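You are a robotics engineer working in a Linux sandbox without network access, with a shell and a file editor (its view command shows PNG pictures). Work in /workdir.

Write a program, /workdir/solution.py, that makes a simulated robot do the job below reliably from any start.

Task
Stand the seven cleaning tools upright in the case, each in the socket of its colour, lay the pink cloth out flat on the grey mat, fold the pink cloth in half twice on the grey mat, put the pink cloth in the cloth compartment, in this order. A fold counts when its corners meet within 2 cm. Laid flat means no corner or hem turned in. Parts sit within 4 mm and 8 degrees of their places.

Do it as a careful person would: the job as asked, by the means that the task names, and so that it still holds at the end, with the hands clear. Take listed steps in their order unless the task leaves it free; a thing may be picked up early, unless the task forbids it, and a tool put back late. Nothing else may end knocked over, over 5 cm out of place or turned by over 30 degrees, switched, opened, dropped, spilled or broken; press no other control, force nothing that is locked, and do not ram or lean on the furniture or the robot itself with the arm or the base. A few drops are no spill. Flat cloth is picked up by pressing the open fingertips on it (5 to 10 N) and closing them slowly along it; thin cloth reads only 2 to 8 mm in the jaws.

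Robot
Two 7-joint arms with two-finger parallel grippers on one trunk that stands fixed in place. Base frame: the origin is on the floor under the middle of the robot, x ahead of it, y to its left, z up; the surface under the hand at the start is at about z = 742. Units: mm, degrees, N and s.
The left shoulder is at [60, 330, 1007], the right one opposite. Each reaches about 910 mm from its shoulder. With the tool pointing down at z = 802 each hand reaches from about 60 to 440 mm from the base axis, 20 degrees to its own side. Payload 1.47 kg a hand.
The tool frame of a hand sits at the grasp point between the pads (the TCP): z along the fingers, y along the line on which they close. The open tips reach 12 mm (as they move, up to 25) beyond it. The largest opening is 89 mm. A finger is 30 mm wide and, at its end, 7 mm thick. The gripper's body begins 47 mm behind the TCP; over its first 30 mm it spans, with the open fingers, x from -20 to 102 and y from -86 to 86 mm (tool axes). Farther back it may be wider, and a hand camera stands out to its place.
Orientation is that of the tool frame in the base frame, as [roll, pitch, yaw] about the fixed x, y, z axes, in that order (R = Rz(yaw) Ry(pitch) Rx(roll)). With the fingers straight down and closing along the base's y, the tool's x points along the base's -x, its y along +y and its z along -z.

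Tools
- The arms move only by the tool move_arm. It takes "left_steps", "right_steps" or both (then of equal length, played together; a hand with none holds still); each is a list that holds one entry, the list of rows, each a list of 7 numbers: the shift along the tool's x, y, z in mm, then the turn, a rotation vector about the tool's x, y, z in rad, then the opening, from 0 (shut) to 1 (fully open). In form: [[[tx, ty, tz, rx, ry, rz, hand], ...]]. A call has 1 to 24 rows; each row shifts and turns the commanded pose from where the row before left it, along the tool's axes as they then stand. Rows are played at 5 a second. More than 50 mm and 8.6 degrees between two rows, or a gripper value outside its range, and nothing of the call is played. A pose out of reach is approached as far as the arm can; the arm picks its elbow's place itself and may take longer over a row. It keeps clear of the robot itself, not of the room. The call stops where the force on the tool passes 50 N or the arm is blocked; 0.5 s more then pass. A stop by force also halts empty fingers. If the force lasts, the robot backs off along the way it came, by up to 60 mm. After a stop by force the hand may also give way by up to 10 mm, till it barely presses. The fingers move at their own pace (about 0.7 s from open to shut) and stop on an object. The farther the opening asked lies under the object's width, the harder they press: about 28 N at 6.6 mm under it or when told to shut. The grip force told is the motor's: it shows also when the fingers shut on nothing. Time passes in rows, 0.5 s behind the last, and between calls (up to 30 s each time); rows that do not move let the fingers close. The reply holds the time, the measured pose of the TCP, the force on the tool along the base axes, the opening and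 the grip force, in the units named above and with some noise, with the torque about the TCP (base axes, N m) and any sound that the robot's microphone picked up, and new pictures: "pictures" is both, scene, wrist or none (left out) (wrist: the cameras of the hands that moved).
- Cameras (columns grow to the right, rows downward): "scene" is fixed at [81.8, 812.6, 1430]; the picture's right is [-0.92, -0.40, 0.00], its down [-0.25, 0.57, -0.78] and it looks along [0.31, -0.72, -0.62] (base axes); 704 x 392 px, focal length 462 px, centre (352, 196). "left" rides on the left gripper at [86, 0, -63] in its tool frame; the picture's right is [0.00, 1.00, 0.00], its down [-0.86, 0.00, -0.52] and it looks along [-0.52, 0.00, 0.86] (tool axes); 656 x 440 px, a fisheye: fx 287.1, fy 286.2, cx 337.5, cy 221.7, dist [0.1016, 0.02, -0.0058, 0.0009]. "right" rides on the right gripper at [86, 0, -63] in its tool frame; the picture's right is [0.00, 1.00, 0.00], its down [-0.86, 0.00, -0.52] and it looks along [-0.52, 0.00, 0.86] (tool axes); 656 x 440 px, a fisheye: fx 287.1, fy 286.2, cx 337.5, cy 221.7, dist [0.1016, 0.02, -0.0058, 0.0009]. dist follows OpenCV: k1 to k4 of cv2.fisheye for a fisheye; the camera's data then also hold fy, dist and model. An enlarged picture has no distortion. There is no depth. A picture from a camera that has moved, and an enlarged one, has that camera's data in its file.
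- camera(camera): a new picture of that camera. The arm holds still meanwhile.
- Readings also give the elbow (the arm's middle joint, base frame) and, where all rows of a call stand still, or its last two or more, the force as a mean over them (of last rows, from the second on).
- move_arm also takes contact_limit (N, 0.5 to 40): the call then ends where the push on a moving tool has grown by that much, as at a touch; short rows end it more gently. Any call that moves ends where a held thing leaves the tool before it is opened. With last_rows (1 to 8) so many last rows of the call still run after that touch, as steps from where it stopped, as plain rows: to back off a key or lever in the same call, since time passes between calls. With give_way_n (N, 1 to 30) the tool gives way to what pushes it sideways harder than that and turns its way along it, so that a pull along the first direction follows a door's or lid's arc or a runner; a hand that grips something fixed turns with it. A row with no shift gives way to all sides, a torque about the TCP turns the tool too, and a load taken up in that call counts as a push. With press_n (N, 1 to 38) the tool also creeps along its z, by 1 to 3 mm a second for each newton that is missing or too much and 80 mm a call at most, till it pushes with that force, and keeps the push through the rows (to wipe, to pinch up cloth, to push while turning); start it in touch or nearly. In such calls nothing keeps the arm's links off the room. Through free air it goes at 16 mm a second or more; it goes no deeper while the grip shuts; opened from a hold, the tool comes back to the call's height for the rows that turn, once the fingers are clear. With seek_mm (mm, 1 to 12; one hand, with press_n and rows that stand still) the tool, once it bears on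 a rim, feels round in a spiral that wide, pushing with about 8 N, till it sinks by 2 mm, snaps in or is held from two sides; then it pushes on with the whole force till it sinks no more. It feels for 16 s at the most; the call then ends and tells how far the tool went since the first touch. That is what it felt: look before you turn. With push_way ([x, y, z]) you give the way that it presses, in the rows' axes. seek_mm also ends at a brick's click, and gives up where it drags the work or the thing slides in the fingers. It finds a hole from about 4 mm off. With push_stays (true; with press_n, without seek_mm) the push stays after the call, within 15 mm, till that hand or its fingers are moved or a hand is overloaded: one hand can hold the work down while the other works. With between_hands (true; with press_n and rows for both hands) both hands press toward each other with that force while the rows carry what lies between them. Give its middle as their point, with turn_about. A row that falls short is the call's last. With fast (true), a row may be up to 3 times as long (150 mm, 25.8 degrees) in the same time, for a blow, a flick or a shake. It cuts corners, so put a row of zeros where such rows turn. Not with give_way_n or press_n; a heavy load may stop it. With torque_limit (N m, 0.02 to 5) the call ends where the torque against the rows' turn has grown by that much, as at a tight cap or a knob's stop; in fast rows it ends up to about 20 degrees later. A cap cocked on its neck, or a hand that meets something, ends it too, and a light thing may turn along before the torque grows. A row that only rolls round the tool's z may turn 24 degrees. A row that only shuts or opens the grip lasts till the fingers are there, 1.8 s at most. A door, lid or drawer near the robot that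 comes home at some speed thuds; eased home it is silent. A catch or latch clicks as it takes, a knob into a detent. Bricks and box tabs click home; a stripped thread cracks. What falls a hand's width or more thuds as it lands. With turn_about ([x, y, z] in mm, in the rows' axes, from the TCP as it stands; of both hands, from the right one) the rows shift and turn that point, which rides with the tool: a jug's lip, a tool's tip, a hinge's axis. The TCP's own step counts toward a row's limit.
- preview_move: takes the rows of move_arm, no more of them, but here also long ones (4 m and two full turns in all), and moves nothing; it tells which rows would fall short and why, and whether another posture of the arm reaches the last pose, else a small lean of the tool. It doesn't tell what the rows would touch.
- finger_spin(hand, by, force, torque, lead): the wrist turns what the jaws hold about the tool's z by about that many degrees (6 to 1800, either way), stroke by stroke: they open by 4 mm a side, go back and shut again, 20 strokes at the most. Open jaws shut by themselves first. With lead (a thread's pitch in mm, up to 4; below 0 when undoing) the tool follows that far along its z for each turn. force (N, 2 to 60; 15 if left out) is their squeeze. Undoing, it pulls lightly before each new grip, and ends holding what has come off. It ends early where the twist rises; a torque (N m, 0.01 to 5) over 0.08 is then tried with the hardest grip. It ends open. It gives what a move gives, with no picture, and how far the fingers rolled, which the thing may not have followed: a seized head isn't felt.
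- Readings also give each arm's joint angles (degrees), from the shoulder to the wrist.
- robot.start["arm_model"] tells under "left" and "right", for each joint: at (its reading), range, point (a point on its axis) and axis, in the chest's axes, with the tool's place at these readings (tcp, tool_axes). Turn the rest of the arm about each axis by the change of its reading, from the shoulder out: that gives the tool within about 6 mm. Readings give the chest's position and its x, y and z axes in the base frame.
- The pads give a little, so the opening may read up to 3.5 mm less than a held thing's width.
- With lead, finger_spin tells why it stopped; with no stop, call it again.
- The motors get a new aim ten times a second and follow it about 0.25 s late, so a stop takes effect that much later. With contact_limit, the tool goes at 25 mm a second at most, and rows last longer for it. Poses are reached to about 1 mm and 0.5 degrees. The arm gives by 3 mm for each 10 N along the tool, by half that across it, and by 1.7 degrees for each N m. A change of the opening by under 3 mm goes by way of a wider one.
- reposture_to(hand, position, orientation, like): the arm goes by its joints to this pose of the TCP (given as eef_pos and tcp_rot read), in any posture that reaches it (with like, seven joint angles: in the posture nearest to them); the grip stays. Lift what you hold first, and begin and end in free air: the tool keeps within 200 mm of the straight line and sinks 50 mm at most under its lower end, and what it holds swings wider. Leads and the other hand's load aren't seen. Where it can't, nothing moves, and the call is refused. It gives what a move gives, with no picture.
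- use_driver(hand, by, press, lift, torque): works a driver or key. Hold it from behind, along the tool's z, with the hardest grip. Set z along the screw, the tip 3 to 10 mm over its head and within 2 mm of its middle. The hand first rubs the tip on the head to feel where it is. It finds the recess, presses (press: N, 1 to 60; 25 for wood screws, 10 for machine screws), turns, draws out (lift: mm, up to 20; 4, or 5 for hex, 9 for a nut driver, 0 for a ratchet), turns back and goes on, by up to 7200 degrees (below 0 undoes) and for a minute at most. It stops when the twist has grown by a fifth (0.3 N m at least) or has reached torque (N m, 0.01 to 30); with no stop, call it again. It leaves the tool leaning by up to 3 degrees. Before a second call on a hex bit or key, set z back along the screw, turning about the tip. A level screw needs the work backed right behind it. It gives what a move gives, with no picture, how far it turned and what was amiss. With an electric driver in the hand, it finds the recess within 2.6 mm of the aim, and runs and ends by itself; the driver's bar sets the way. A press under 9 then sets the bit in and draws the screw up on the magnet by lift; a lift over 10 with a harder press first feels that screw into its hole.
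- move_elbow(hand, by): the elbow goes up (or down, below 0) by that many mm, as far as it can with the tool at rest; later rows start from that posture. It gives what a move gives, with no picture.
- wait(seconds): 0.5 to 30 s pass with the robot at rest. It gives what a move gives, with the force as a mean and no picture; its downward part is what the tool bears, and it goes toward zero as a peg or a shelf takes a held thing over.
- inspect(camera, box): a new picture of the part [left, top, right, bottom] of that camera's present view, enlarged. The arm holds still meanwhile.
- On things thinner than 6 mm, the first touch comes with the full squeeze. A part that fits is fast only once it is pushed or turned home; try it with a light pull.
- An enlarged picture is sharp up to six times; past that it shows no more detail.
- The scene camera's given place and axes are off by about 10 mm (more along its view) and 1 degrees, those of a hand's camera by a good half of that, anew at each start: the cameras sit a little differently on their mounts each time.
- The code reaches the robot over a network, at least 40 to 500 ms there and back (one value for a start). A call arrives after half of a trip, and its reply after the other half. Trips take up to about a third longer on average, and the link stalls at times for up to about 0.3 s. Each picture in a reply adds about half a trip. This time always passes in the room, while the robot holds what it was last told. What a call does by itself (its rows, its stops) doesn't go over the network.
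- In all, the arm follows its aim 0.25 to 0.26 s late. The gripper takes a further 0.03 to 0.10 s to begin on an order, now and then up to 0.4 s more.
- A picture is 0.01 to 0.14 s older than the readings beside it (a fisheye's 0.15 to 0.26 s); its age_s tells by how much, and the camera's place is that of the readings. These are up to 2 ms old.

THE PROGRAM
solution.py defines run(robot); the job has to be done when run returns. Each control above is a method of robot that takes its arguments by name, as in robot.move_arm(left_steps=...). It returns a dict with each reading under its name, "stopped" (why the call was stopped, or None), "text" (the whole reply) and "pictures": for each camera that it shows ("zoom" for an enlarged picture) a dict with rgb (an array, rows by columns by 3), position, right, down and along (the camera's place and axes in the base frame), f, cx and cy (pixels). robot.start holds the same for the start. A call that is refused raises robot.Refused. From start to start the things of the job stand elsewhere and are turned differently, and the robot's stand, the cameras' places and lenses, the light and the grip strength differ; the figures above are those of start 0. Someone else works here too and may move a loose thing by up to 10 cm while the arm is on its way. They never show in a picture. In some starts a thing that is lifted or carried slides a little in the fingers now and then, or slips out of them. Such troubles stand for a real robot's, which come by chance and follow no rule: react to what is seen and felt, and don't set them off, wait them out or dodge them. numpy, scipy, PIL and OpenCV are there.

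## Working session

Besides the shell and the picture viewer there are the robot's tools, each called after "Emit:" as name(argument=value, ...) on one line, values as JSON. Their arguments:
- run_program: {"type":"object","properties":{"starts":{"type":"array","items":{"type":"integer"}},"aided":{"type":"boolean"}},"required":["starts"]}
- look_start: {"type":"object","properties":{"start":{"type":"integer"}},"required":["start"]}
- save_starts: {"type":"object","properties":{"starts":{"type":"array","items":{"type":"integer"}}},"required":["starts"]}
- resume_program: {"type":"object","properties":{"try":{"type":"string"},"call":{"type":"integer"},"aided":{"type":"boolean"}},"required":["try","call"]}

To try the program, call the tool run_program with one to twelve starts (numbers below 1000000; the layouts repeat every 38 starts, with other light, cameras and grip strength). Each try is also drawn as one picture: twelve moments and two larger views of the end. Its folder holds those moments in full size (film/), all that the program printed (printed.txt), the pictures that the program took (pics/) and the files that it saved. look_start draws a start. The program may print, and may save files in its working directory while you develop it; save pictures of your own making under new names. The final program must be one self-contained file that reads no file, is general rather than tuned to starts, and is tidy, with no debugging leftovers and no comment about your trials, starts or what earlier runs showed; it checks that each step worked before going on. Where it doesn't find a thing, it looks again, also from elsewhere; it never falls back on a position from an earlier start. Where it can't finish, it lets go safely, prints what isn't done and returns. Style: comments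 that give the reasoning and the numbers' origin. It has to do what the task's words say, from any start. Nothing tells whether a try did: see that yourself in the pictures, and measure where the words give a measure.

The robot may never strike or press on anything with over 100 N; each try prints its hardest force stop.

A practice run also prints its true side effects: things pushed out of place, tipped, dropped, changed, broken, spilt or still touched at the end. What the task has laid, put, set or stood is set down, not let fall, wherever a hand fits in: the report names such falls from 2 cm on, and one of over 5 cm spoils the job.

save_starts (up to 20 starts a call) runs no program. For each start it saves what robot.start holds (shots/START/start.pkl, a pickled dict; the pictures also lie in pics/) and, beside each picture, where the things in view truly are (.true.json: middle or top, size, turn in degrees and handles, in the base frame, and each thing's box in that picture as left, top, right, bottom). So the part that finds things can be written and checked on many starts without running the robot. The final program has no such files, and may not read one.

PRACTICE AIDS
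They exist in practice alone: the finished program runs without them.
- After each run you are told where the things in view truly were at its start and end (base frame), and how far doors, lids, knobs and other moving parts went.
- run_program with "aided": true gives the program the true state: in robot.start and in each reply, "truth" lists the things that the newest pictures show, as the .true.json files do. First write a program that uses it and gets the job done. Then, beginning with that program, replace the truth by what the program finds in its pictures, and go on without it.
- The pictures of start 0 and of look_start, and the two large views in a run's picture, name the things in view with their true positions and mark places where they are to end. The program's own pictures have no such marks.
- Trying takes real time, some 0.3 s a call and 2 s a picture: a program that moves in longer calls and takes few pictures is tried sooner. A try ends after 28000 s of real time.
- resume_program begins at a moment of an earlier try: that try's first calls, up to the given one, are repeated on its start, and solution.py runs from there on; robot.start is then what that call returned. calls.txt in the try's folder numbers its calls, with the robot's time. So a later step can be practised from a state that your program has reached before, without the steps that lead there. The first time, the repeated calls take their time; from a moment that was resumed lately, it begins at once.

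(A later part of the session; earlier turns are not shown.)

```bash
cd /workdir && cat src/35_site.py src/50_clothsee.py
```

```text
# ------------------------------------------------------------------------------------------
# What stands where, and how much room a hand has among it
# ------------------------------------------------------------------------------------------
def finger_reach(gap):
    """How far the fingertips lie beyond the TCP; they swing back as they open."""
    return float(np.interp(gap, [0, 15, 30, 45, 60, 75, 89], [24.3, 25.2, 24.9, 23.4, 21, 17.2, 12.3]))


def corner_drop(tilt):
    """How far a fingertip's corner lies under its middle when the hand is tilted edgeways."""
    return 15 * abs(np.sin(np.radians(tilt)))


@lru_cache
def hand_points(hand, gap):
    """Points on the outside of the hand, in the tool's axes, from boxes round its parts."""
    pad, end, knuckle = gap / 2, finger_reach(gap), 52 + 0.38 * gap
    finger = [(-15, 15, pad, pad + 7, end - 15, end), (-15, 15, pad, pad + 13, end - 52, end - 15),
              (-9, 9, pad, pad + 23, end - 52, end - 28), (-10, 10, pad, (pad + 23 + knuckle) / 2, end - 60, end - 45),
              (-10, 10, pad, knuckle, end - 85, end - 58)]
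    boxes = [(box, 5) for box in finger] + [((a, b, -d, -c, e, f), 5) for a, b, c, d, e, f in finger]
    x, y, z = hand.camera_at
    boxes += [((-27, 27, -52, 52, -90, -47), 9), ((-56, 45, -50, 50, -290, -75), 20),
              ((x - 14, x + 28, y - 15, y + 15, z - 34, z + 10), 9), ((30, x, -6, 6, -115, z - 15), 12)]
    points = []
    for box, pitch in boxes:
        low, high = np.array(box[::2], float), np.array(box[1::2], float)
        lines = [np.linspace(a, b, int((b - a) / pitch) + 2) for a, b in zip(low, high)]
        solid = np.stack(np.meshgrid(*lines), axis=-1).reshape(-1, 3)
        points.append(solid[np.any((solid == low) | (solid == high), axis=1)])
    return np.concatenate(points)


class Site:
    """The latest knowledge of the table."""

    def __init__(self, rig):
        self.rig = rig
        self.case = self.mat = None
        self.tools = {}

    def socket(self, kind):
        """The tool as it is to stand."""
        return Tool(kind, at_height(self.case.to_base(kind.socket), CASE_FLOOR), UP)

    def packed(self, kind):
        tool = self.tools.get(kind)
        return tool is not None and tool.upright and length(tool.foot - self.socket(kind).foot) < 4

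    def on_table(self, points, margin=0.0):
        local = self.mat.to_local(points)
        return np.all((local > TABLE_FROM_MAT[0] + margin) & (local < TABLE_FROM_MAT[1] - margin), axis=-1)

    def ground(self, points):
        """The height of what a thing would rest on at these places."""
        def within(local, size):
            return np.all(np.abs(local) < size / 2, axis=-1)

        in_case = self.case.to_local(points)
        return np.select([within(in_case - COMPARTMENT_AT, COMPARTMENT_SIZE), within(in_case, CASE_SIZE),
                          within(self.mat.to_local(points), MAT_SIZE)], [CASE_FLOOR, CASE_TOP, MAT_Z], TABLE_Z)

    def case_distance(self, points):
        local = self.case.to_local(points)
        hollow = np.abs(local - COMPARTMENT_AT).max(axis=1) - COMPARTMENT_SIZE / 2
        solid = outside(*(np.abs(local) - CASE_SIZE / 2).T, points[:, 2] - CASE_TOP)
        return np.maximum(solid, np.minimum(-hollow, points[:, 2] - CASE_FLOOR))

    def fixed_clearance(self, points):
        """The least distance of these points from the table, the wall and the case."""
        wall = TABLE_FROM_MAT[1, 0] - self.mat.to_local(points)[:, 0].max()
        return min(points[:, 2].min() - TABLE_Z, wall, self.case_distance(points).min())

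    def tool_clearance(self, points, ignore=None):
        return min((tool.distance(points).min() for tool in self.tools.values() if tool.kind is not ignore),
                   default=np.inf)

    def clearance(self, points):
        return min(self.fixed_clearance(points), self.tool_clearance(points))

    def travel(self, hand, goal, gap=None, load=()):
        """Up, across and down, high enough to pass everything by 15 mm, also with the points
        of a load. The way across curves round the shoulder, where the arm can't go."""
        start = hand.pose
        points = np.concatenate([hand_points(hand, max(hand.gap, gap or 0)), start.to_local(np.reshape(load, (-1, 3)))])
        for height in min(start.tcp[2], goal.tcp[2]) + np.arange(0, 190, 10):
            ends = [[hand.heading(pose.tcp), length((pose.tcp - hand.shoulder)[:2]), max(pose.tcp[2], height),
                     wrap(pose.yaw, hand.heading(pose.tcp)), *pose.lean] for pose in (start, goal)]
            path = [Pose(at_height(hand.shoulder[:2] + radius * toward(heading), z), yaw, np.array(lean))
                    for heading, radius, z, yaw, *lean in np.linspace(*ends, 31)]
            if all(self.clearance(pose.to_base(points)) > 15 for pose in path):
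                break
        self.rig.move(hand.to(path[0], stride=25))
        self.rig.move(*(hand.to(pose, gap) for pose in path[10::10]), hand.to(goal, stride=30))

    def look_down(self, hand, place, distance=400, slant=0):
        self.rig.move(hand.to(hand.view_pose(at_height(place, TABLE_Z), distance, slant), OPEN))
        self.rig.settle()
        return hand.look()

    def search(self, hand, spot, name):
        """Looks at the table from one place after another on this hand's side."""
        for x, y in ((540, 220), (680, 300), (440, 150), (600, 60), (600, 450)):
            view = self.look_down(hand, (x, 80 + y * hand.side))
            found = spot(view)
            if found:
                return found
        raise Setback(f"the {name} was not found")

    def balance_white(self, hand):
        """The table round the case is neutral, so its colour is that of the light and camera."""
        view = hand.look()
        points = at_height(self.case.middle + 230 * toward(np.arange(0, 360, 2)), TABLE_Z)
        colours = np.stack([view.sample(channel, points) for channel in cv2.split(view.picture["rgb"])], axis=1)
        colours = colours[view.shows(points) & (colours.max(axis=1) < 250)].astype(float)
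        if len(colours) > 10:
            light = colours[colours.min(axis=1) >= np.median(colours.min(axis=1))]
            hand.white = np.clip(np.median(light / light.mean(axis=1, keepdims=True), axis=0), 0.85, 1.15)

    def calibrate(self, hand, views, doubt):
        """The given camera poses are off by more than the sockets' play. Seen from several
        sides and distances, the rings fix both the camera's true mount and the case."""
        sightings = []
        for distance, slant, twist in views:
            field = socket_field(self.case)
            self.rig.move(hand.to(hand.view_pose(field.mean(axis=0), distance, slant, twist, above=8)))
            self.rig.settle()
            if not sightings:
                self.balance_white(hand)
            view = hand.look_closely(field)
            rings = ring_middles(view, self.case)
            if len(rings) >= 3:
                sightings.append((view.picture, list(rings), view.project(at_height(list(rings.values()), CASE_TOP))))
        if len(sightings) < len(views) - 1:
            raise Setback("the rings were not seen well enough to calibrate")
        mount, case, errors = fit_mount(sightings, self.case, doubt)
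        if errors.max() > 2:
            raise Setback("the views of the rings disagree")
        hand.mount = mount
        return case

    def survey(self):
        rig, left, right = self.rig, self.rig.left, self.rig.right
        rig.rest(right)
        rig.rest(left)
        self.case = self.search(left, spot_case, "case")
        self.case = self.calibrate(left, ((380, 0, 0), (280, 0, 90), (220, -20, 0), (280, 0, -90), (330, 20, -20)), 30)
        rig.rest(left)
        self.calibrate(right, ((440, 15, 0), (400, 15, 70), (340, 0, 0), (400, 15, -70)), 1)
        self.mat = self.search(right, spot_mat, "mat")
        rig.rest(right)

    def follow_case(self, view):
        """Updates the case from the rings in a picture; tells whether they were about there."""
        rings = ring_middles(view, self.case)
        while rings:
            local, seen = np.array([kind.socket for kind in rings], float), np.array(list(rings.values()))
            # One or two rings can only confirm the case's place and trim it a little.
            shift = np.clip((seen - self.case.to_base(local)).mean(axis=0), -3, 3)
            case = fit_frame(local, seen) if len(rings) > 2 else Frame(self.case.middle + shift, self.case.turn)
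            errors = length(case.to_base(local) - seen)
            if errors.max() < 0.8:
                packed = [kind for kind in KINDS if self.packed(kind)]
                self.case = case
                self.tools.update({kind: self.socket(kind) for kind in packed})
                return True
            del rings[list(rings)[np.argmax(errors)]]
        return False

    def spot_tool(self, kind, views, least=0.35):
        """The tool as it best explains these pictures: packed, standing or lying. Or None."""
        matches = [colour_match(view.rgb, kind) for view in views]

        def best_two(scores):
            """A true place looks right from two sides, even if it is hidden from others."""
            return np.tensordot([0.4, 0.6], np.sort(scores, axis=0)[-2:], 1)

        def rated(foot, axis, lowest=0.0):
            foot, axis = (array.reshape(-1, 3) for array in np.broadcast_arrays(foot, axis))
            if not len(foot):
                return 0, None
            scores = best_two([Tool(kind, foot, axis).likeness(*seen, lowest) for seen in zip(views, matches)])
            return scores.max(), Tool(kind, foot[np.argmax(scores)], axis[np.argmax(scores)])

        def coloured(points):
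            return points[best_two([view.sample(match, points) for view, match in zip(views, matches)]) > 0.5]

        places = level_grid(self.mat.to_base(TABLE_FROM_MAT.mean(axis=0)), 480, 0, 3.0).reshape(-1, 3)
        places = places[self.on_table(places, -30)]
        places[:, 2] = self.ground(places)
        level = at_height(toward(np.arange(0, 360, 12)), 0)
        low = 0.35 * kind.body      # under the label's white letters
        packed = rated(self.socket(kind).foot + level_grid(np.zeros(2), 2, 0, 2.0), UP, CASE_TOP - CASE_FLOOR)
        standing = rated(coloured(places + low * UP) - low * UP, UP)
        lying = rated(coloured(places + kind.radius * UP)[:, None] - low * level, level)
        # The more freedom a guess has, the better it has to fit.
        score, tool = max((1.5 * packed[0], self.socket(kind)), standing, (lying[0] - 0.1, lying[1]),
                          key=lambda entry: entry[0])
        return tool if score > least else None

    def find_tools(self):
        """Looks the table over until all the tools are found, from more places if need be."""
        hand, views = self.rig.left, []
        self.rig.rest(self.rig.right)
        self.rig.rest(hand)
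        for places in (((-20, 580), (-90, 430), (-20, 280), (-90, 130)), ((60, -40), (160, 250), (160, 500))):
            views += [self.look_down(hand, self.mat.to_base(place), slant=-12) for place in places]
            if not self.follow_case(min(views, key=lambda view: length(view.position[:2] - self.case.middle))):
                self.case = self.search(hand, spot_case, "case")
            found = {kind: self.spot_tool(kind, views) for kind in KINDS}
            self.tools = {kind: tool for kind, tool in found.items() if tool}
            if all(found.values()):
                return

    def check_neighbours(self, view, tool):
        """Makes sure that no other tool has been put near this one since the table was seen."""
        for kind, known in self.tools.items():
            if kind is not tool.kind and not self.packed(kind) and length(known.foot - tool.foot) < 220:
                seen = self.spot_tool(kind, [view, view], 0.7)
                if seen and seen.upright and length(seen.foot - known.foot) > 20 and refit_tool(view, seen):
                    raise Setback(f"the {kind.name} has been moved")


# ------------------------------------------------------------------------------------------
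# Seeing the cloth
# ------------------------------------------------------------------------------------------
OUTLINE_PITCH = 0.5


def pinkness(view):
    """Above 0 on the cloth. Red exceeds green there by a fifth of their sum or more, in light
    and in shade; unlike on the red and the purple tool, blue lies between the two."""
    red, green, blue = cv2.split(cv2.GaussianBlur(view.rgb, (0, 0), 0.7))
    excess = red - green
    return np.minimum.reduce([excess - 0.13 * (red + green) - 3,
                              4 * (blue - green - 0.06 * excess), 2 * (red - blue) + 0.3 * excess])


@dataclass
class Corner:
    """A sharp, jutting point of the cloth's outline."""
    along: float            # how far round the outline it is
    at: np.ndarray
    sides: np.ndarray       # unit vectors away from the point, forward and back along the outline
    runs: np.ndarray        # how far the outline keeps about straight along each of them
    blunt: float            # how far the outline stays behind the point where the sides meet
    height: float

    @property
    def promise(self):
        """From 0 to 1: how much this looks like one of the cloth's own corners, lying free.
        Those are sharp and square with straight hems, where a fold is rounded and raised."""
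        angle = np.degrees(np.arccos(np.clip(self.sides[0] @ self.sides[1], -1, 1)))
        return (np.exp(-((angle - 88) / 25) ** 2 - (self.blunt / 1.6) ** 2 - (self.height / 8) ** 2)
                * np.sqrt(np.prod(np.clip(self.runs / 45, 0, 1))))


class Outline:
    """The cloth's outline, anticlockwise, as it falls on the level z that the cloth lies on."""

    def __init__(self, points, z=MAT_Z):
        self.points, self.z = points, z
        self.heights = np.zeros(len(points))
        self.share = cv2.contourArea(points.astype(np.float32)) / CLOTH_SIZE ** 2
        self.middle = (points.min(axis=0) + points.max(axis=0)) / 2

    @classmethod
    def seen(cls, view, middle, half, z=MAT_Z):
        """The outline of the largest pink patch within half of middle, or None."""
        pitch = max(OUTLINE_PITCH, half / 600)
        grid = level_grid(middle, half, z, pitch)
        pink = view.resample(pinkness(view), grid) > 0
        contours, _ = cv2.findContours(pink.astype(np.uint8), cv2.RETR_EXTERNAL, cv2.CHAIN_APPROX_NONE)
        contour = max(contours, key=cv2.contourArea, default=None)
        if contour is None or cv2.contourArea(contour) * pitch ** 2 < 0.05 * CLOTH_SIZE ** 2:
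            return None
        if cv2.contourArea(contour, oriented=True) < 0:
            contour = contour[::-1]
        points = gaussian_filter1d(grid[contour[:, 0, 1], contour[:, 0, 0], :2], 1.0, axis=0, mode="wrap")
        way = np.r_[0, np.cumsum(length(np.diff(points, axis=0)))]
        even = np.arange(0, way[-1], OUTLINE_PITCH)
        return cls(np.stack([np.interp(even, way, column) for column in points.T], axis=1), z)

    def grown(self, margin):
        """The outline's points, that much further out, on its level."""
        forward = unit(np.roll(self.points, -6, axis=0) - np.roll(self.points, 6, axis=0))
        return at_height(self.points + margin * forward[:, ::-1] * [1, -1], self.z)

    def measure_heights(self, view, others):
        """Each point of the outline lies somewhere on its ray in the view that it came from:
        no lower than where that ray first runs over pink in all the other views."""
        levels = np.arange(0.0, 41.0, 2.0)
        feet = self.grown(-1.5)
        rays = (view.position - feet) / (view.position[2] - self.z)
        points = feet + levels[:, None, None] * rays
        pink = np.all([(other.sample(pinkness(other), points) > 0) | ~other.shows(points) for other in others], axis=0)
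        pink[-1] = True
        self.heights = levels[np.argmax(pink, axis=0)]

    def still_in(self, view):
        """Whether all the pink in a later view can belong to a cloth within this outline."""
        grid = level_grid(self.middle, 260, self.z, 4.0)
        pink = grid[view.resample(pinkness(view), grid) > 0]
        polygon = self.points[::8].astype(np.float32)
        # A heap is up to 60 mm high, so each ray is followed that far up.
        rays = (view.position - pink) / (view.position[2] - self.z)
        within = [any(cv2.pointPolygonTest(polygon, tuple((foot + height * ray)[:2]), True) > -8
                      for height in (0, 20, 40, 60)) for foot, ray in zip(pink[::7], rays[::7])]
        return len(within) > 10 and np.mean(within) > 0.93

    def _indices(self, along, start, stop):
        steps = (along + np.arange(start, stop, np.sign(stop - start) * OUTLINE_PITCH)) / OUTLINE_PITCH
        return np.rint(steps).astype(int) % len(self.points)

    def _stretch(self, along, start, stop):
        """The outline from start to stop mm beyond a point on it (negative: before it)."""
        return self.points[self._indices(along, start, stop)]

    @cached_property
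    def corners(self):
        reach = int(5 / OUTLINE_PITCH)
        chords = (np.roll(self.points, -reach, axis=0) - self.points) @ [1, 1j]
        bend = np.degrees(np.angle(chords * np.roll(chords, reach).conj()))
        corners = []
        for index in np.flatnonzero((bend > 35) & (bend == maximum_filter1d(bend, 2 * reach, mode="wrap"))):
            along, anchors, sides, runs = index * OUTLINE_PITCH, [], [], []
            for way in (1, -1):
                near, far = self._stretch(along, 2.5 * way, 10 * way), self._stretch(along, 2.5 * way, 330 * way)
                side = unit(near[-4:].mean(axis=0) - near[:4].mean(axis=0))
                # A hem may curve gently; it has ended where it has swerved by 30 degrees.
                swerved = unit(far[reach:] - far[:-reach]) @ side < np.cos(np.radians(30))
                anchors.append(near.mean(axis=0))
                sides.append(side)
                runs.append(5 + OUTLINE_PITCH * np.argmax(np.r_[swerved, True]))
            meet = anchors[0] + sides[0] * np.linalg.lstsq(np.c_[sides[0], -sides[1]], anchors[1] - anchors[0], rcond=None)[0][0]
            corners.append(Corner(along, self.points[index], np.array(sides), np.array(runs),
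                                  length(self._stretch(along, -4, 4) - meet).min(),
                                  np.percentile(self.heights[self._indices(along, -14, 14)], 70)))
        return sorted(corners, key=lambda corner: -corner.promise)

    def edge(self, along):
        """The frame at a point of the outline whose x points inward, and how unfit the edge is
        there to be pinched: 0 where it is straight and on the ground, 1 where that is doubtful."""
        piece = self._stretch(along, -22, 22)
        frame = Frame(piece[22:-22].mean(axis=0), bearing(piece[-1] - piece[0]) + 90)
        return frame, np.ptp(frame.to_local(piece)[:, 0]) / 10 + self.heights[self._indices(along, -22, 22)].mean() / 12

    def hems(self):
        """(corner, way, length, other corner or None) for each straight stretch of the outline
        that leaves a likely corner, forward (way 1) or back (-1)."""
        corners = [corner for corner in self.corners if corner.promise > 0.2]
        for corner, way in itertools.product(corners, (1, -1)):
            offsets = self._stretch(corner.along, 0, 320 * way)[4::4] - corner.at
            # Row k holds how far the points up to k lie from the chord to point k.
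            astray = np.tril(np.abs(unit(offsets) @ (offsets[:, ::-1] * [1, -1]).T)).max(axis=1)
            straight = offsets[:np.flatnonzero(astray < 10)[-1] + 1]
            end = np.argmax(straight @ unit(straight[-1]) - 0.5 * np.arange(len(straight)))
            other = next((other for other in corners if length(other.at - corner.at - straight[end]) < 12), None)
            yield corner, way, (way * (other.along - corner.along)) % (len(self.points) * OUTLINE_PITCH) if other else 2.0 * end, other

    @cached_property
    def quad(self):
        """The four corners, anticlockwise, in which lines along the sides of a flat or folded
        cloth meet."""
        box = cv2.boxPoints(cv2.minAreaRect(self.points.astype(np.float32)))
        quad = box[np.argsort([bearing(point - box.mean(axis=0)) for point in box])].astype(float)
        for _ in range(2):
            normals, distances = [], []
            for start, end in zip(quad, np.roll(quad, -1, axis=0)):
                side = Frame((start + end) / 2, bearing(end - start))
                along, inward = side.to_local(self.points).T
                near = (np.abs(along) < 0.4 * length(end - start)) & (inward < side.to_local(self.middle)[1] / 2)
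                slope, offset = np.polyfit(along[near], inward[near], 1) if near.sum() > 20 else (0, 0)
                normals.append(toward(side.turn + np.degrees(np.arctan(slope)) + 90))
                distances.append(normals[-1] @ side.to_base((0, offset)))
            quad = np.array([np.linalg.solve([normals[k - 1], normals[k]], [distances[k - 1], distances[k]])
                             for k in range(4)])
        return quad

    @property
    def sides(self):
        """The lengths of the quad's sides; side k runs from its corner k to the next."""
        return length(np.roll(self.quad, -1, axis=0) - self.quad)

    @property
    def missing(self):
        """How far the cloth stays behind each corner of the quad."""
        return cKDTree(self.points).query(self.quad)[0]

    def mid_side(self, k):
        """The frame on the outline half way along a side of the quad, its x pointing across."""
        middles = (self.quad + np.roll(self.quad, -1, axis=0)) / 2
        frame = Frame(middles[k % 4], bearing(middles[(k + 2) % 4] - middles[k % 4]))
        inward, along = frame.to_local(self.points).T
        near = (np.abs(along) < 22) & (inward < self.sides.min() / 2)
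        return Frame(frame.to_base((inward[near].mean(), 0)), frame.turn)
```

```bash
cd /workdir && cat src/55_handling.py
```

```text
# ------------------------------------------------------------------------------------------
# Pinching cloth up, carrying it and laying it down
# ------------------------------------------------------------------------------------------
PINCH_GAP = 40.0
PRESS = 8.0         # N
THINNEST = 0.7      # the fingers read under 0.3 mm on nothing and over 1 mm on cloth
NEAREST = 265.0     # the hand meets its own arm when it comes much nearer to the shoulder


def together(poses, rise=0.0, **options):
    """One leg of a move for several hands; a hand whose pose is None stays where it is."""
    return {hand: hand.to(pose and pose + rise * UP, **options)[hand] for hand, pose in poses.items()}


def arm_clearance(poses, gap):
    """The room between the two hands and wrists (55 mm in radius) at these poses."""
    shapes = []
    for hand, pose in poses.items():
        back = pose.to_local(hand.shoulder)
        wrist = pose.to_base(at_height(WRIST_ASIDE * unit(back[:2]), -WRIST_BACK))
        forearm = wrist + 200 * unit(hand.shoulder + 200 * UP - wrist)
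        links = np.r_[np.linspace(pose.to_base(-WRIST_BACK * UP), wrist, 4), np.linspace(wrist, forearm, 8)]
        shapes.append([(pose.to_base(hand_points(hand, gap)[::3]), 0), (links, 55)])
    return min(cKDTree(a).query(b)[0].min() - radius_a - radius_b
               for (a, radius_a), (b, radius_b) in itertools.product(*shapes))


def pleat_poses(edge, tilts):
    """(cost, pose) for the ways to pinch a pleat into an edge, closing along it. Tilted inward,
    the fingers stand on their outer corners, just within the edge; otherwise on the inner ones."""
    for (rank, tilt), side in itertools.product(enumerate(tilts), (1, -1)):
        corner, inside = (-15, 6) if tilt > 0 else (15, 26 + tilt / 3)
        yield rank, Pose.putting(np.array([side * corner, 0, finger_reach(PINCH_GAP)]),
                                 at_height(edge.to_base((inside, 0)), MAT_Z),
                                 edge.turn + 90 - 90 * side, tilt * toward(edge.turn))


@dataclass(frozen=True)
class Hold:
    """The hands' poses on the cloth, with a frame between them whose x points to where the
    cloth is to trail from them."""
    frame: Frame
    poses: dict

    def at(self, frame, back=0.0, height=0.0, lean=0.0):
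        """The poses when the hold is back short of another frame and that much higher, with
        the fingers leaning toward the trailing cloth."""
        poses = {}
        for hand, pose in self.poses.items():
            moved = pose.moved_with(self.frame, frame) + at_height(back * toward(frame.turn), height)
            yaw = wrap(pose.yaw, hand.heading(pose.tcp)) + frame.turn - self.frame.turn
            if len(self.poses) > 1 and abs(yaw - hand.heading(moved.tcp)) > WRIST_TURN:
                raise Setback(f"the {hand.name} wrist can't turn that far")
            poses[hand] = hand.tip_pose(moved.to_base(TIP), yaw, moved.lean + lean * toward(frame.turn))
        return poses

    def widened(self, by):
        """The same hold with each hand that much further from the middle."""
        middle = np.mean([pose.to_base(TIP) for pose in self.poses.values()], axis=0)
        return Hold(self.frame, {hand: pose + by * unit(at_height(pose.to_base(TIP) - middle, 0))
                                 for hand, pose in self.poses.items()})


class Handler:
    """The motions that all work on the cloth is made of."""

    def __init__(self, site):
        self.site, self.rig = site, site.rig

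    # -------------------------------------------------------------------------- planning
    def crowding(self, poses, gap=0.0):
        """0 where the hands have ample room at these poses, and infinite where they have none."""
        for hand, pose in poses.items():
            if (not hand.reaches(pose) or length((pose.tcp - hand.shoulder)[:2]) < NEAREST
                    or self.site.clearance((pose + 6 * UP).to_base(hand_points(hand, gap))) < 5):
                return np.inf
        room = arm_clearance(poses, gap) if len(poses) > 1 else np.inf
        return max(40 - room, 0) / 10 if room > 15 else np.inf

    def pinches(self, options, gap=PINCH_GAP):
        """(cost, poses) for the combinations of each hand's options that there is room for."""
        usable = [[(cost, hand, pose) for cost, pose in choices
                   if hand.reaches(pose + 50 * UP) and self.crowding({hand: pose}, gap) == 0][:6]
                  for hand, choices in options.items()]
        for combination in itertools.product(*usable):
            poses = {hand: pose for _, hand, pose in combination}
            cost = self.crowding(poses, gap) + sum(cost + (wrap(pose.yaw - hand.heading(pose.tcp)) / 170) ** 4
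                                                   for cost, hand, pose in combination)
            if cost < np.inf:
                yield cost, poses

    def place(self, turn, shape, stations):
        """The cost and the best frame with that turn for laying down a shape: well within the
        mat, and with each hand's stations (given in that frame too) in its easy reach."""
        mat, turned = self.site.mat, Frame(np.zeros(2), turn)
        middles = level_grid(mat.middle, 190, 0, 5).reshape(-1, 1, 3)[..., :2]
        on_mat = mat.to_local(middles + turned.to_base(shape))
        cost = ((np.maximum(np.abs(on_mat) - MAT_SIZE / 2 + 35, 0) / 25) ** 2).sum(axis=(1, 2))
        cost += length(on_mat.mean(axis=1)) / 300
        for hand, points in stations.items():
            distance = length(middles + turned.to_base(points) - hand.shoulder[:2])
            cost += ((np.maximum(distance - 670, 0) / 80) ** 2 + (np.maximum(310 - distance, 0) / 12) ** 2).sum(axis=1)
        return cost.min(), Frame(middles[np.argmin(cost), 0], turn)

    def choose(self, plans, path):
        """Of several (cost, hold, goal) the best one, counting the room along the path too."""
        best = np.inf, None, None
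        for cost, hold, goal in sorted(plans, key=lambda plan: plan[0]):
            if cost >= best[0]:
                break
            try:
                cost += max(self.crowding(hold.at(goal, *station)) for station in (path[0], *path[-2:]))
            except Setback:
                continue
            best = min(best, (cost, hold, goal), key=lambda plan: plan[0])
        return best

    # -------------------------------------------------------------------------- moving
    def holding(self, hand):
        return hand.asked_gap < 1 and hand.gap > THINNEST

    def check_hold(self, hands):
        if not all(self.holding(hand) for hand in hands):
            raise Slipped("the cloth is not between the fingers")

    def hover(self, hold, outline, gap=PINCH_GAP):
        """Brings the open hands over their places and makes sure that the cloth is still there."""
        hands = [hand for hand in self.rig.hands if hand in hold.poses and not self.holding(hand)]
        for hand in self.rig.hands:
            if hand not in hold.poses:
                self.rig.rest(hand)
        # The hand that is over the mat goes first, and each comes in from its own side.
        for hand in sorted(hands, key=lambda hand: length(hand.tip[:2] - outline.middle)):
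            self.site.travel(hand, hold.widened(15).at(hold.frame, height=70)[hand], gap)
        self.rig.settle()
        if not outline.still_in(hands[-1].look()):
            raise Setback("the cloth is no longer where it was")
        return {hand: hold.poses[hand] for hand in hands}

    def press(self, poses, force):
        self.rig.move(together(poses, 30, stride=20), together(poses, 15, stride=15))
        self.rig.move(together(poses, 5, stride=10))
        self.rig.move(together(dict.fromkeys(poses), rows=5), press_n=force)

    def pinch(self, poses, ends=None, force=PRESS):
        """Presses the open fingers on the cloth and closes them, while they slide to the poses
        in ends, if given. A pressing arm creeps outward by 0.45 mm per N, which is taken out."""
        rig = self.rig
        self.press(poses, force)
        closed = {hand: hand.pose + ((ends or poses)[hand].tcp - pose.tcp)
                  + at_height(-0.45 * force * toward(hand.heading(pose.tcp)), 0) for hand, pose in poses.items()}
        rig.move(together(closed, gap=0, rows=8), together(dict.fromkeys(poses), rows=2), press_n=force)
        closed = {hand: hand.pose for hand in poses}
        rig.move(together(closed, 10, stride=5), together(closed, 30, stride=15))
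        self.check_hold(poses)

    def hoist(self, hold, goal, back, height, over):
        """Lifts the cloth till it hangs, moving over it by that much so as not to drag it, and
        takes it to where laying it down begins."""
        start, end = hold.frame.to_base((over, 0)), goal.to_base((back, 0))
        frames = [Frame(start + share * (end - start), hold.frame.turn + share * (goal.turn - hold.frame.turn))
                  for share in np.linspace(0, 1, 6 if len(hold.poses) > 1 else 2)]
        self.rig.move(together(hold.at(hold.frame, over / 2, height / 2), stride=25),
                      *(together(hold.at(frame, 0, height), stride=25) for frame in frames))
        self.check_hold(hold.poses)

    def stretch(self, hold, goal, back, height):
        """Moves the hands apart till the cloth between them is taut, and eases it a little."""
        def width(poses):
            return length(np.subtract(*(pose.to_base(TIP) for pose in poses)))

        if not self.rig.move(together(hold.widened(60).at(goal, back, height), stride=3), contact_limit=2):
            raise Slipped("the cloth did not come taut")
        hold = hold.widened((width(hand.pose for hand in hold.poses) - width(hold.poses.values()) - 4) / 2)
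        self.rig.move(together(hold.at(goal, back, height)))
        return hold

    def lay(self, hold, goal, path):
        """Lets the cloth come to rest, then draws it down along the path."""
        rig = self.rig
        rig.move(together(hold.at(goal, *path[0]), stride=25), together(dict.fromkeys(hold.poses), rows=3))
        rig.move(*(together(hold.at(goal, *station), stride=np.clip(before[1] / 8, 10, 25))
                   for before, station in zip(path, path[1:])))
        self.check_hold(hold.poses)

    def release(self, hands):
        """Opens the fingers a little and draws them back along their own length."""
        poses = {hand: hand.pose for hand in hands}
        drawn = {hand: hand.raised(pose + -28 * pose.axes[:, 2], 6) for hand, pose in poses.items()}
        self.rig.move(together(poses, 6, gap=20, rows=3), together(drawn, stride=10),
                      together({hand: hand.raised(pose, 90) for hand, pose in drawn.items()}))
```

```bash
cd /workdir && cat src/60_cloth.py
```

```text
# ------------------------------------------------------------------------------------------
# Spreading, folding and stowing the cloth
# ------------------------------------------------------------------------------------------
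HALF = CLOTH_SIZE / 2
# A pinch leaves a crease. From this far off a corner on, the cloth's weight flattens it again;
# nearer, the corner would stay turned up.
OFF_CORNER = 45.0
ANY_TILT = (0, 12, -10, 22, -20, 32, -30)
# Ways of laying hanging cloth down, as (distance from the end, height, lean). The hands go
# further than the cloth is long, so that its end is dragged a little and can't tuck under.
STRIP_PATH = ((370, 385, 0), (290, 335, 0), (20, 45, 0), (0, 20, 0))
TRIANGLE_PATH = ((270, 255, 0), (180, 190, 0), (35, 40, 20), (0, 15, 25))
SHEET_PATH = ((310, 285, 0), (220, 215, 0), (35, 45, 0), (0, 20, 0))
FOLD_PATH = ((145, 140, 0), (125, 120, 0), (75, 85, 0), (15, 25, 25), (0, 10, 35))
PACKET_PATH = ((105, 150, 0), (105, 120, 0), (65, 85, 0), (15, 30, 0), (0, 12, 0))


def rectangle(near, far, half):
    return np.array([(near, -half), (far, -half), (far, half), (near, half)], float)


class Folder(Handler):
    """The steps of the work on the cloth."""

    def look(self, hand=None, heights=True):
        """The cloth's outline from above, with its heights from three more views."""
        rig, site, hand = self.rig, self.site, hand or self.rig.right
        if not self.holding(rig.other(hand)):
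            rig.rest(rig.other(hand))
        rig.move(hand.to(hand.view_pose(at_height(site.mat.middle, MAT_Z), 420, above=18), OPEN))
        rig.settle()
        outline = Outline.seen(hand.look(), site.mat.middle, 450)
        if outline is None:
            raise Setback("the cloth was not found")
        view = hand.look_closely(outline.grown(12))
        outline = Outline.seen(view, outline.middle, 240)
        if heights:
            others = []
            for slant, aside in ((28, 0), (-12, 26), (-12, -26)):
                rig.move(hand.to(hand.view_pose(at_height(outline.middle, MAT_Z), 380, slant, above=18, aside=aside)))
                rig.settle()
                others.append(hand.look_closely(outline.grown(20)))
            outline.measure_heights(view, others)
        return outline

    def pair_holds(self, edges, tilts, sides=(1, -1)):
        """(cost, hold) for the ways in which the two hands can pinch pleats into two edges.
        The cloth is to trail to the left (side 1) or the right (-1) of the line between them."""
        middle, line = (edges[0].middle + edges[1].middle) / 2, bearing(edges[1].middle - edges[0].middle)
        ahead = np.mean([hand.heading(middle) for hand in self.rig.hands])
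        hands = self.rig.hands[::-1] if wrap(line - ahead) > 0 else self.rig.hands
        for cost, poses in self.pinches({hand: pleat_poses(edge, tilts) for hand, edge in zip(hands, edges)}):
            for side in sides:
                yield cost, Hold(Frame(middle, line + 90 * side), poses)

    def plans(self, holds, turns, shape, path, later=None):
        """(cost, hold, goal) for laying each hold down with each turn that leaves the arms
        uncrossed. later gives, for each hand's side, a point that it has to reach afterward."""
        places = {}
        for (cost, hold), turn in itertools.product(holds, turns):
            tips = {hand: hold.frame.to_local(pose.to_base(TIP)) for hand, pose in hold.poses.items()}
            key = turn, *((hand, tip[1] > -1) for hand, tip in tips.items())
            if len(tips) > 1 and tips[self.rig.left][1] * np.cos(np.radians(turn)) <= 0:
                continue
            if key not in places:
                places[key] = self.place(turn, shape, {
                    hand: [tip, tip + (0.85 * path[0][0], 0), *([later * np.array([1, np.sign(tip[1])])] if later else [])]
                    for hand, tip in tips.items()})
            strain, goal = places[key]
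            yield cost + strain, hold, Frame(goal.middle, wrap(turn, hold.frame.turn))

    # -------------------------------------------------------------------------- spreading
    def draw_out(self, hold, twist=0):
        """Lifts the cloth by one hand and lays it as a strip that ends in the other's reach."""
        (hand, pose), = hold.poses.items()
        other = self.rig.other(hand)
        hold = Hold(Frame(hold.frame.middle, hold.frame.turn + twist), hold.poses)
        plans = []
        for turn in range(30, 151, 10):
            cost, goal = self.place(turn * other.side, [(0, 0), (240, -70), (240, 70), (345, 0)],
                                    {hand: [(0, 0), (320, 0)], other: [(290, -50), (290, 50)]})
            plans.append((cost, hold, goal))
        _, hold, goal = self.choose(plans, STRIP_PATH)
        if hold is None:
            return None
        self.hoist(hold, goal, *STRIP_PATH[0][:2], over=80)
        self.lay(hold, goal, STRIP_PATH)
        return Hold(goal, hold.at(goal))

    def far_edge(self, anchor, anyhow):
        """Looks at the free end of a strip for the second hand's place. The corner there lies
        opposite to the one by the first hand. Of its two hems, the one that points more nearly
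        at that hand leads to the hem that it holds; the line between places on those two cuts
        off a flap that covers neither of the other two hems."""
        (hand, pose), = anchor.poses.items()
        other, end = self.rig.other(hand), anchor.frame.to_base((270, 0))
        self.rig.move(other.to(other.view_pose(at_height(end, MAT_Z), 330), OPEN))
        self.rig.settle()
        view = other.look_closely(at_height(anchor.frame.to_base(rectangle(20, 400, 140)), MAT_Z))
        outline = Outline.seen(view, anchor.frame.to_base((190, 0)), 240)
        if outline is None:
            raise Slipped("the cloth is not where it was laid")
        options = []
        for corner in outline.corners:
            offset = hand.tip[:2] - corner.at
            if corner.promise > 0.55 and length(offset) > 270:
                side = np.argmax(corner.sides @ offset)
                log('far corner', corner.promise, corner.sides @ offset, corner.runs)
                for off in (2 * OFF_CORNER, 1.5 * OFF_CORNER, OFF_CORNER):
                    edge, doubt = outline.edge(corner.along + (1 - 2 * side) * off)
                    if corner.runs[side] > off + 15 and doubt < 0.7:
                        options.append((doubt - off / 200, edge))
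        if anyhow:
            tip = outline.points[np.argmax(length(outline.points - hand.tip[:2]))]
            for along in np.arange(0, len(outline.points) * OUTLINE_PITCH, 10):
                edge, doubt = outline.edge(along)
                if 70 < length(edge.middle - tip) < 130:
                    options.append((1 + doubt, edge))
        return outline, [edge for _, edge in sorted(options, key=lambda option: option[0])]

    def anchors(self, outline):
        """Edges for the first hand, the best first: beside a free corner, else away from any."""
        options = []
        for corner, way, off in itertools.product(outline.corners[:4], (1, -1), (OFF_CORNER, 1.5 * OFF_CORNER)):
            edge, doubt = outline.edge(corner.along + way * off)
            options.append((doubt - 2 * corner.promise + max(off - corner.runs[int(way < 0)], 0) / 30 - off / 300, edge))
        for along in np.arange(0, len(outline.points) * OUTLINE_PITCH, 15):
            options.append(outline.edge(along)[::-1])
        return [edge for _, edge in sorted(options, key=lambda option: option[0])
                if all(length(corner.at - edge.middle) > OFF_CORNER - 8 for corner in outline.corners if corner.promise > 0.1)]

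    def open_up(self, outline):
        """Turns any heap into a flat, lopsided triangle that has a whole hem free."""
        rig = self.rig
        for edge, hand in itertools.product(self.anchors(outline), rig.hands[::-1]):
            options = list(self.pinches({hand: pleat_poses(edge, ANY_TILT)}))
            if options:
                anchor = Hold(edge, min(options, key=lambda option: option[0])[1])
                break
        else:
            raise Setback("no edge of the cloth can be reached")
        self.pinch(self.hover(anchor, outline))
        other = rig.other(hand)
        for attempt, twist in enumerate((0, 70, -140, 70, 90, 90)):
            laid = self.draw_out(anchor, twist)
            if laid is None:
                continue
            anchor = laid
            outline, edges = self.far_edge(anchor, attempt >= 3)
            for edge in edges[:6]:
                middle = (edge.middle + anchor.frame.middle) / 2
                frame = Frame(middle, bearing(edge.middle - middle) + 90 * other.side)
                holds = [(cost, Hold(frame, poses)) for cost, poses in
                         self.pinches({hand: [(0, anchor.poses[hand])], other: pleat_poses(edge, ANY_TILT)})]
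                plans = self.plans(holds, range(140, 221, 10), [(0, -170), (0, 170), (210, 0)], TRIANGLE_PATH)
                _, hold, goal = self.choose(plans, TRIANGLE_PATH)
                if hold:
                    self.pinch(self.hover(hold, outline))
                    self.hoist(hold.widened(-8), goal, 150, TRIANGLE_PATH[0][1], over=0)
                    hold = self.stretch(hold, goal, 150, TRIANGLE_PATH[0][1])
                    self.lay(hold, goal, TRIANGLE_PATH)
                    return self.release(hold.poses)
            rig.rest(other)
        raise Setback("the second hand found no place on the cloth")

    def lay_by_hem(self, outline):
        """Takes a free hem near both its ends and lays the cloth out from it. Tells whether
        there was such a hem."""
        plans = []
        for corner, way, size, other in outline.hems():
            if 215 < size < CLOTH_SIZE + 20 and not (other and way < 0):
                edges, doubts = zip(*(outline.edge(corner.along + way * off) for off in (OFF_CORNER, size - OFF_CORNER)))
                doubt = sum(doubts) + abs(size - CLOTH_SIZE) / 20 - corner.promise - (other.promise if other else -1)
                holds = self.pair_holds(edges, ANY_TILT, (way,))
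                turns = [turn + back for turn in range(-15, 16, 5) for back in (0, 180)]
                cost, hold, goal = self.choose(self.plans(holds, turns, rectangle(0, CLOTH_SIZE, HALF), SHEET_PATH, (HALF, HALF)), SHEET_PATH)
                log('hem', corner.at, way, size, doubts, doubt, cost)
                if hold and max(doubts) < 1:
                    plans.append((doubt + cost / 10, hold, goal))
        if not plans:
            return False
        _, hold, goal = min(plans, key=lambda plan: plan[0])
        # The inner fingers stay, so the pleats are made of the cloth beyond them.
        poses, hold = self.hover(hold, outline), hold.widened(-PINCH_GAP / 2)
        self.pinch(poses, hold.poses)
        self.hoist(hold, goal, 200, SHEET_PATH[0][1], over=HALF)
        hold = self.stretch(hold, goal, 200, SHEET_PATH[0][1])
        self.lay(hold, goal, SHEET_PATH)
        self.unpinch(hold, goal)
        return True

    def unpinch(self, hold, goal):
        rig = self.rig
        wide = hold.widened(PINCH_GAP / 2)
        rig.move(together(hold.at(goal, 0, 8), stride=6))
        rig.move(together(wide.at(goal, 0, 5), gap=PINCH_GAP, rows=6), together(wide.at(goal, 0, 100), stride=25))

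    def is_flat(self, outline):
        log('flat?', outline.share, outline.sides, outline.missing, outline.heights.max())
        return outline.share > 0.95 and np.all(np.abs(outline.sides - CLOTH_SIZE) < 10) and outline.missing.max() < 9

    def spread(self):
        """Works on the cloth until it lies flat on the mat, and returns its outline."""
        by_hem = 0
        for _ in range(12):
            outline = self.look()
            if self.is_flat(outline):
                return outline
            by_hem = by_hem + 1 if by_hem < 3 and self.lay_by_hem(outline) else 0
            if not by_hem:
                self.open_up(outline)
        raise Setback("the cloth would not lie flat")

    # -------------------------------------------------------------------------- folding
    def second_fold_plan(self, spine, hems):
        holds = self.pair_holds((spine, hems), (12, 20, 28))
        turns = range(0, 360, 15)
        return self.choose(self.plans(holds, turns, rectangle(-12, HALF, HALF / 2), FOLD_PATH), FOLD_PATH)

    def fold_once(self, outline):
        """Lifts the cloth by the middles of two hems, so that its halves hang side by side, and
        lays it down turned, such that the arms can get at its long sides next."""
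        holds = [option for k in (0, 1) for option in self.pair_holds((outline.mid_side(k), outline.mid_side(k + 2)), ANY_TILT)]
        plans, afterward = [], {}
        turns = [turn + quarter for turn in range(20, 71, 10) for quarter in range(0, 360, 90)]
        for cost, hold, goal in self.plans(holds, turns, rectangle(-12, HALF - 12, HALF), FOLD_PATH):
            key = round(goal.turn) % 360
            if key not in afterward:
                edges = Frame(goal.to_base((-12, 0)), goal.turn), Frame(goal.to_base((HALF - 12, 0)), goal.turn + 180)
                afterward[key] = min((cost for cost, _ in self.pair_holds(edges, (12, 20, 28))), default=np.inf)
            plans.append((cost + 2 * afterward[key], hold, goal))
        cost, hold, goal = self.choose(plans, FOLD_PATH)
        if hold is None:
            raise Setback("there is no room for the first fold")
        log('fold1', cost, hold.frame.turn, goal.turn, [length(p.lean) for p in hold.poses.values()])
        self.pinch(self.hover(hold, outline))
        self.hoist(hold, goal, *FOLD_PATH[0][:2], over=0)
        self.lay(hold, goal, FOLD_PATH)
        self.release(hold.poses)
        return goal.turn

    def fold_again(self, outline, trail):
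        rig = self.rig
        spine = max(range(4), key=lambda k: np.cos(np.radians(outline.mid_side(k).turn - trail)))
        hems = outline.mid_side(spine + 2)
        cost, hold, goal = self.second_fold_plan(outline.mid_side(spine), hems)
        if hold is None:
            raise Setback("there is no room for the second fold")
        log('fold2', cost, hold.frame.turn, goal.turn, [length(p.lean) for p in hold.poses.values()])
        poses = self.hover(hold, outline)
        # The fingers take only the layer that they touch, so the upper hem is first pushed back
        # to bare the lower one; the pleat in that then lifts both.
        hand = min(poses, key=lambda hand: length(poses[hand].tcp[:2] - hems.middle))
        self.press({hand: poses[hand] + at_height(14 * toward(hems.turn), 0)}, 4)
        rig.move(hand.to(hand.pose + at_height(17 * toward(hems.turn), 0), stride=3), hand.to(), press_n=4)
        rig.move(hand.to(hand.pose + 30 * UP, stride=10))
        self.pinch(poses)
        self.hoist(hold, goal, *FOLD_PATH[0][:2], over=0)
        self.lay(hold, goal, FOLD_PATH)
        self.release(hold.poses)
        return goal.turn

    def let_go(self):
        """Lowers what the hands hold to the mat, lets go of it and takes them clear."""
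        rig = self.rig
        hands = [hand for hand in rig.hands if self.holding(hand)]
        for hand in rig.hands:
            if hand not in hands:
                rig.move(hand.to(gap=max(hand.asked_gap, 20)))
                rig.rest(hand)
        if hands:
            middle = np.mean([hand.tip for hand in hands], axis=0)
            shift = at_height(self.site.mat.middle - middle[:2], 0) * (middle[2] > MAT_Z + 100)
            rig.move(*(together({hand: hand.tip_pose(at_height(hand.tip + shift, z), hand.pose.yaw, hand.pose.lean)
                                 for hand in hands}, stride=20) for z in (middle[2], MAT_Z + 25)))
            self.release(hands)
        for hand in hands:
            rig.rest(hand)
```

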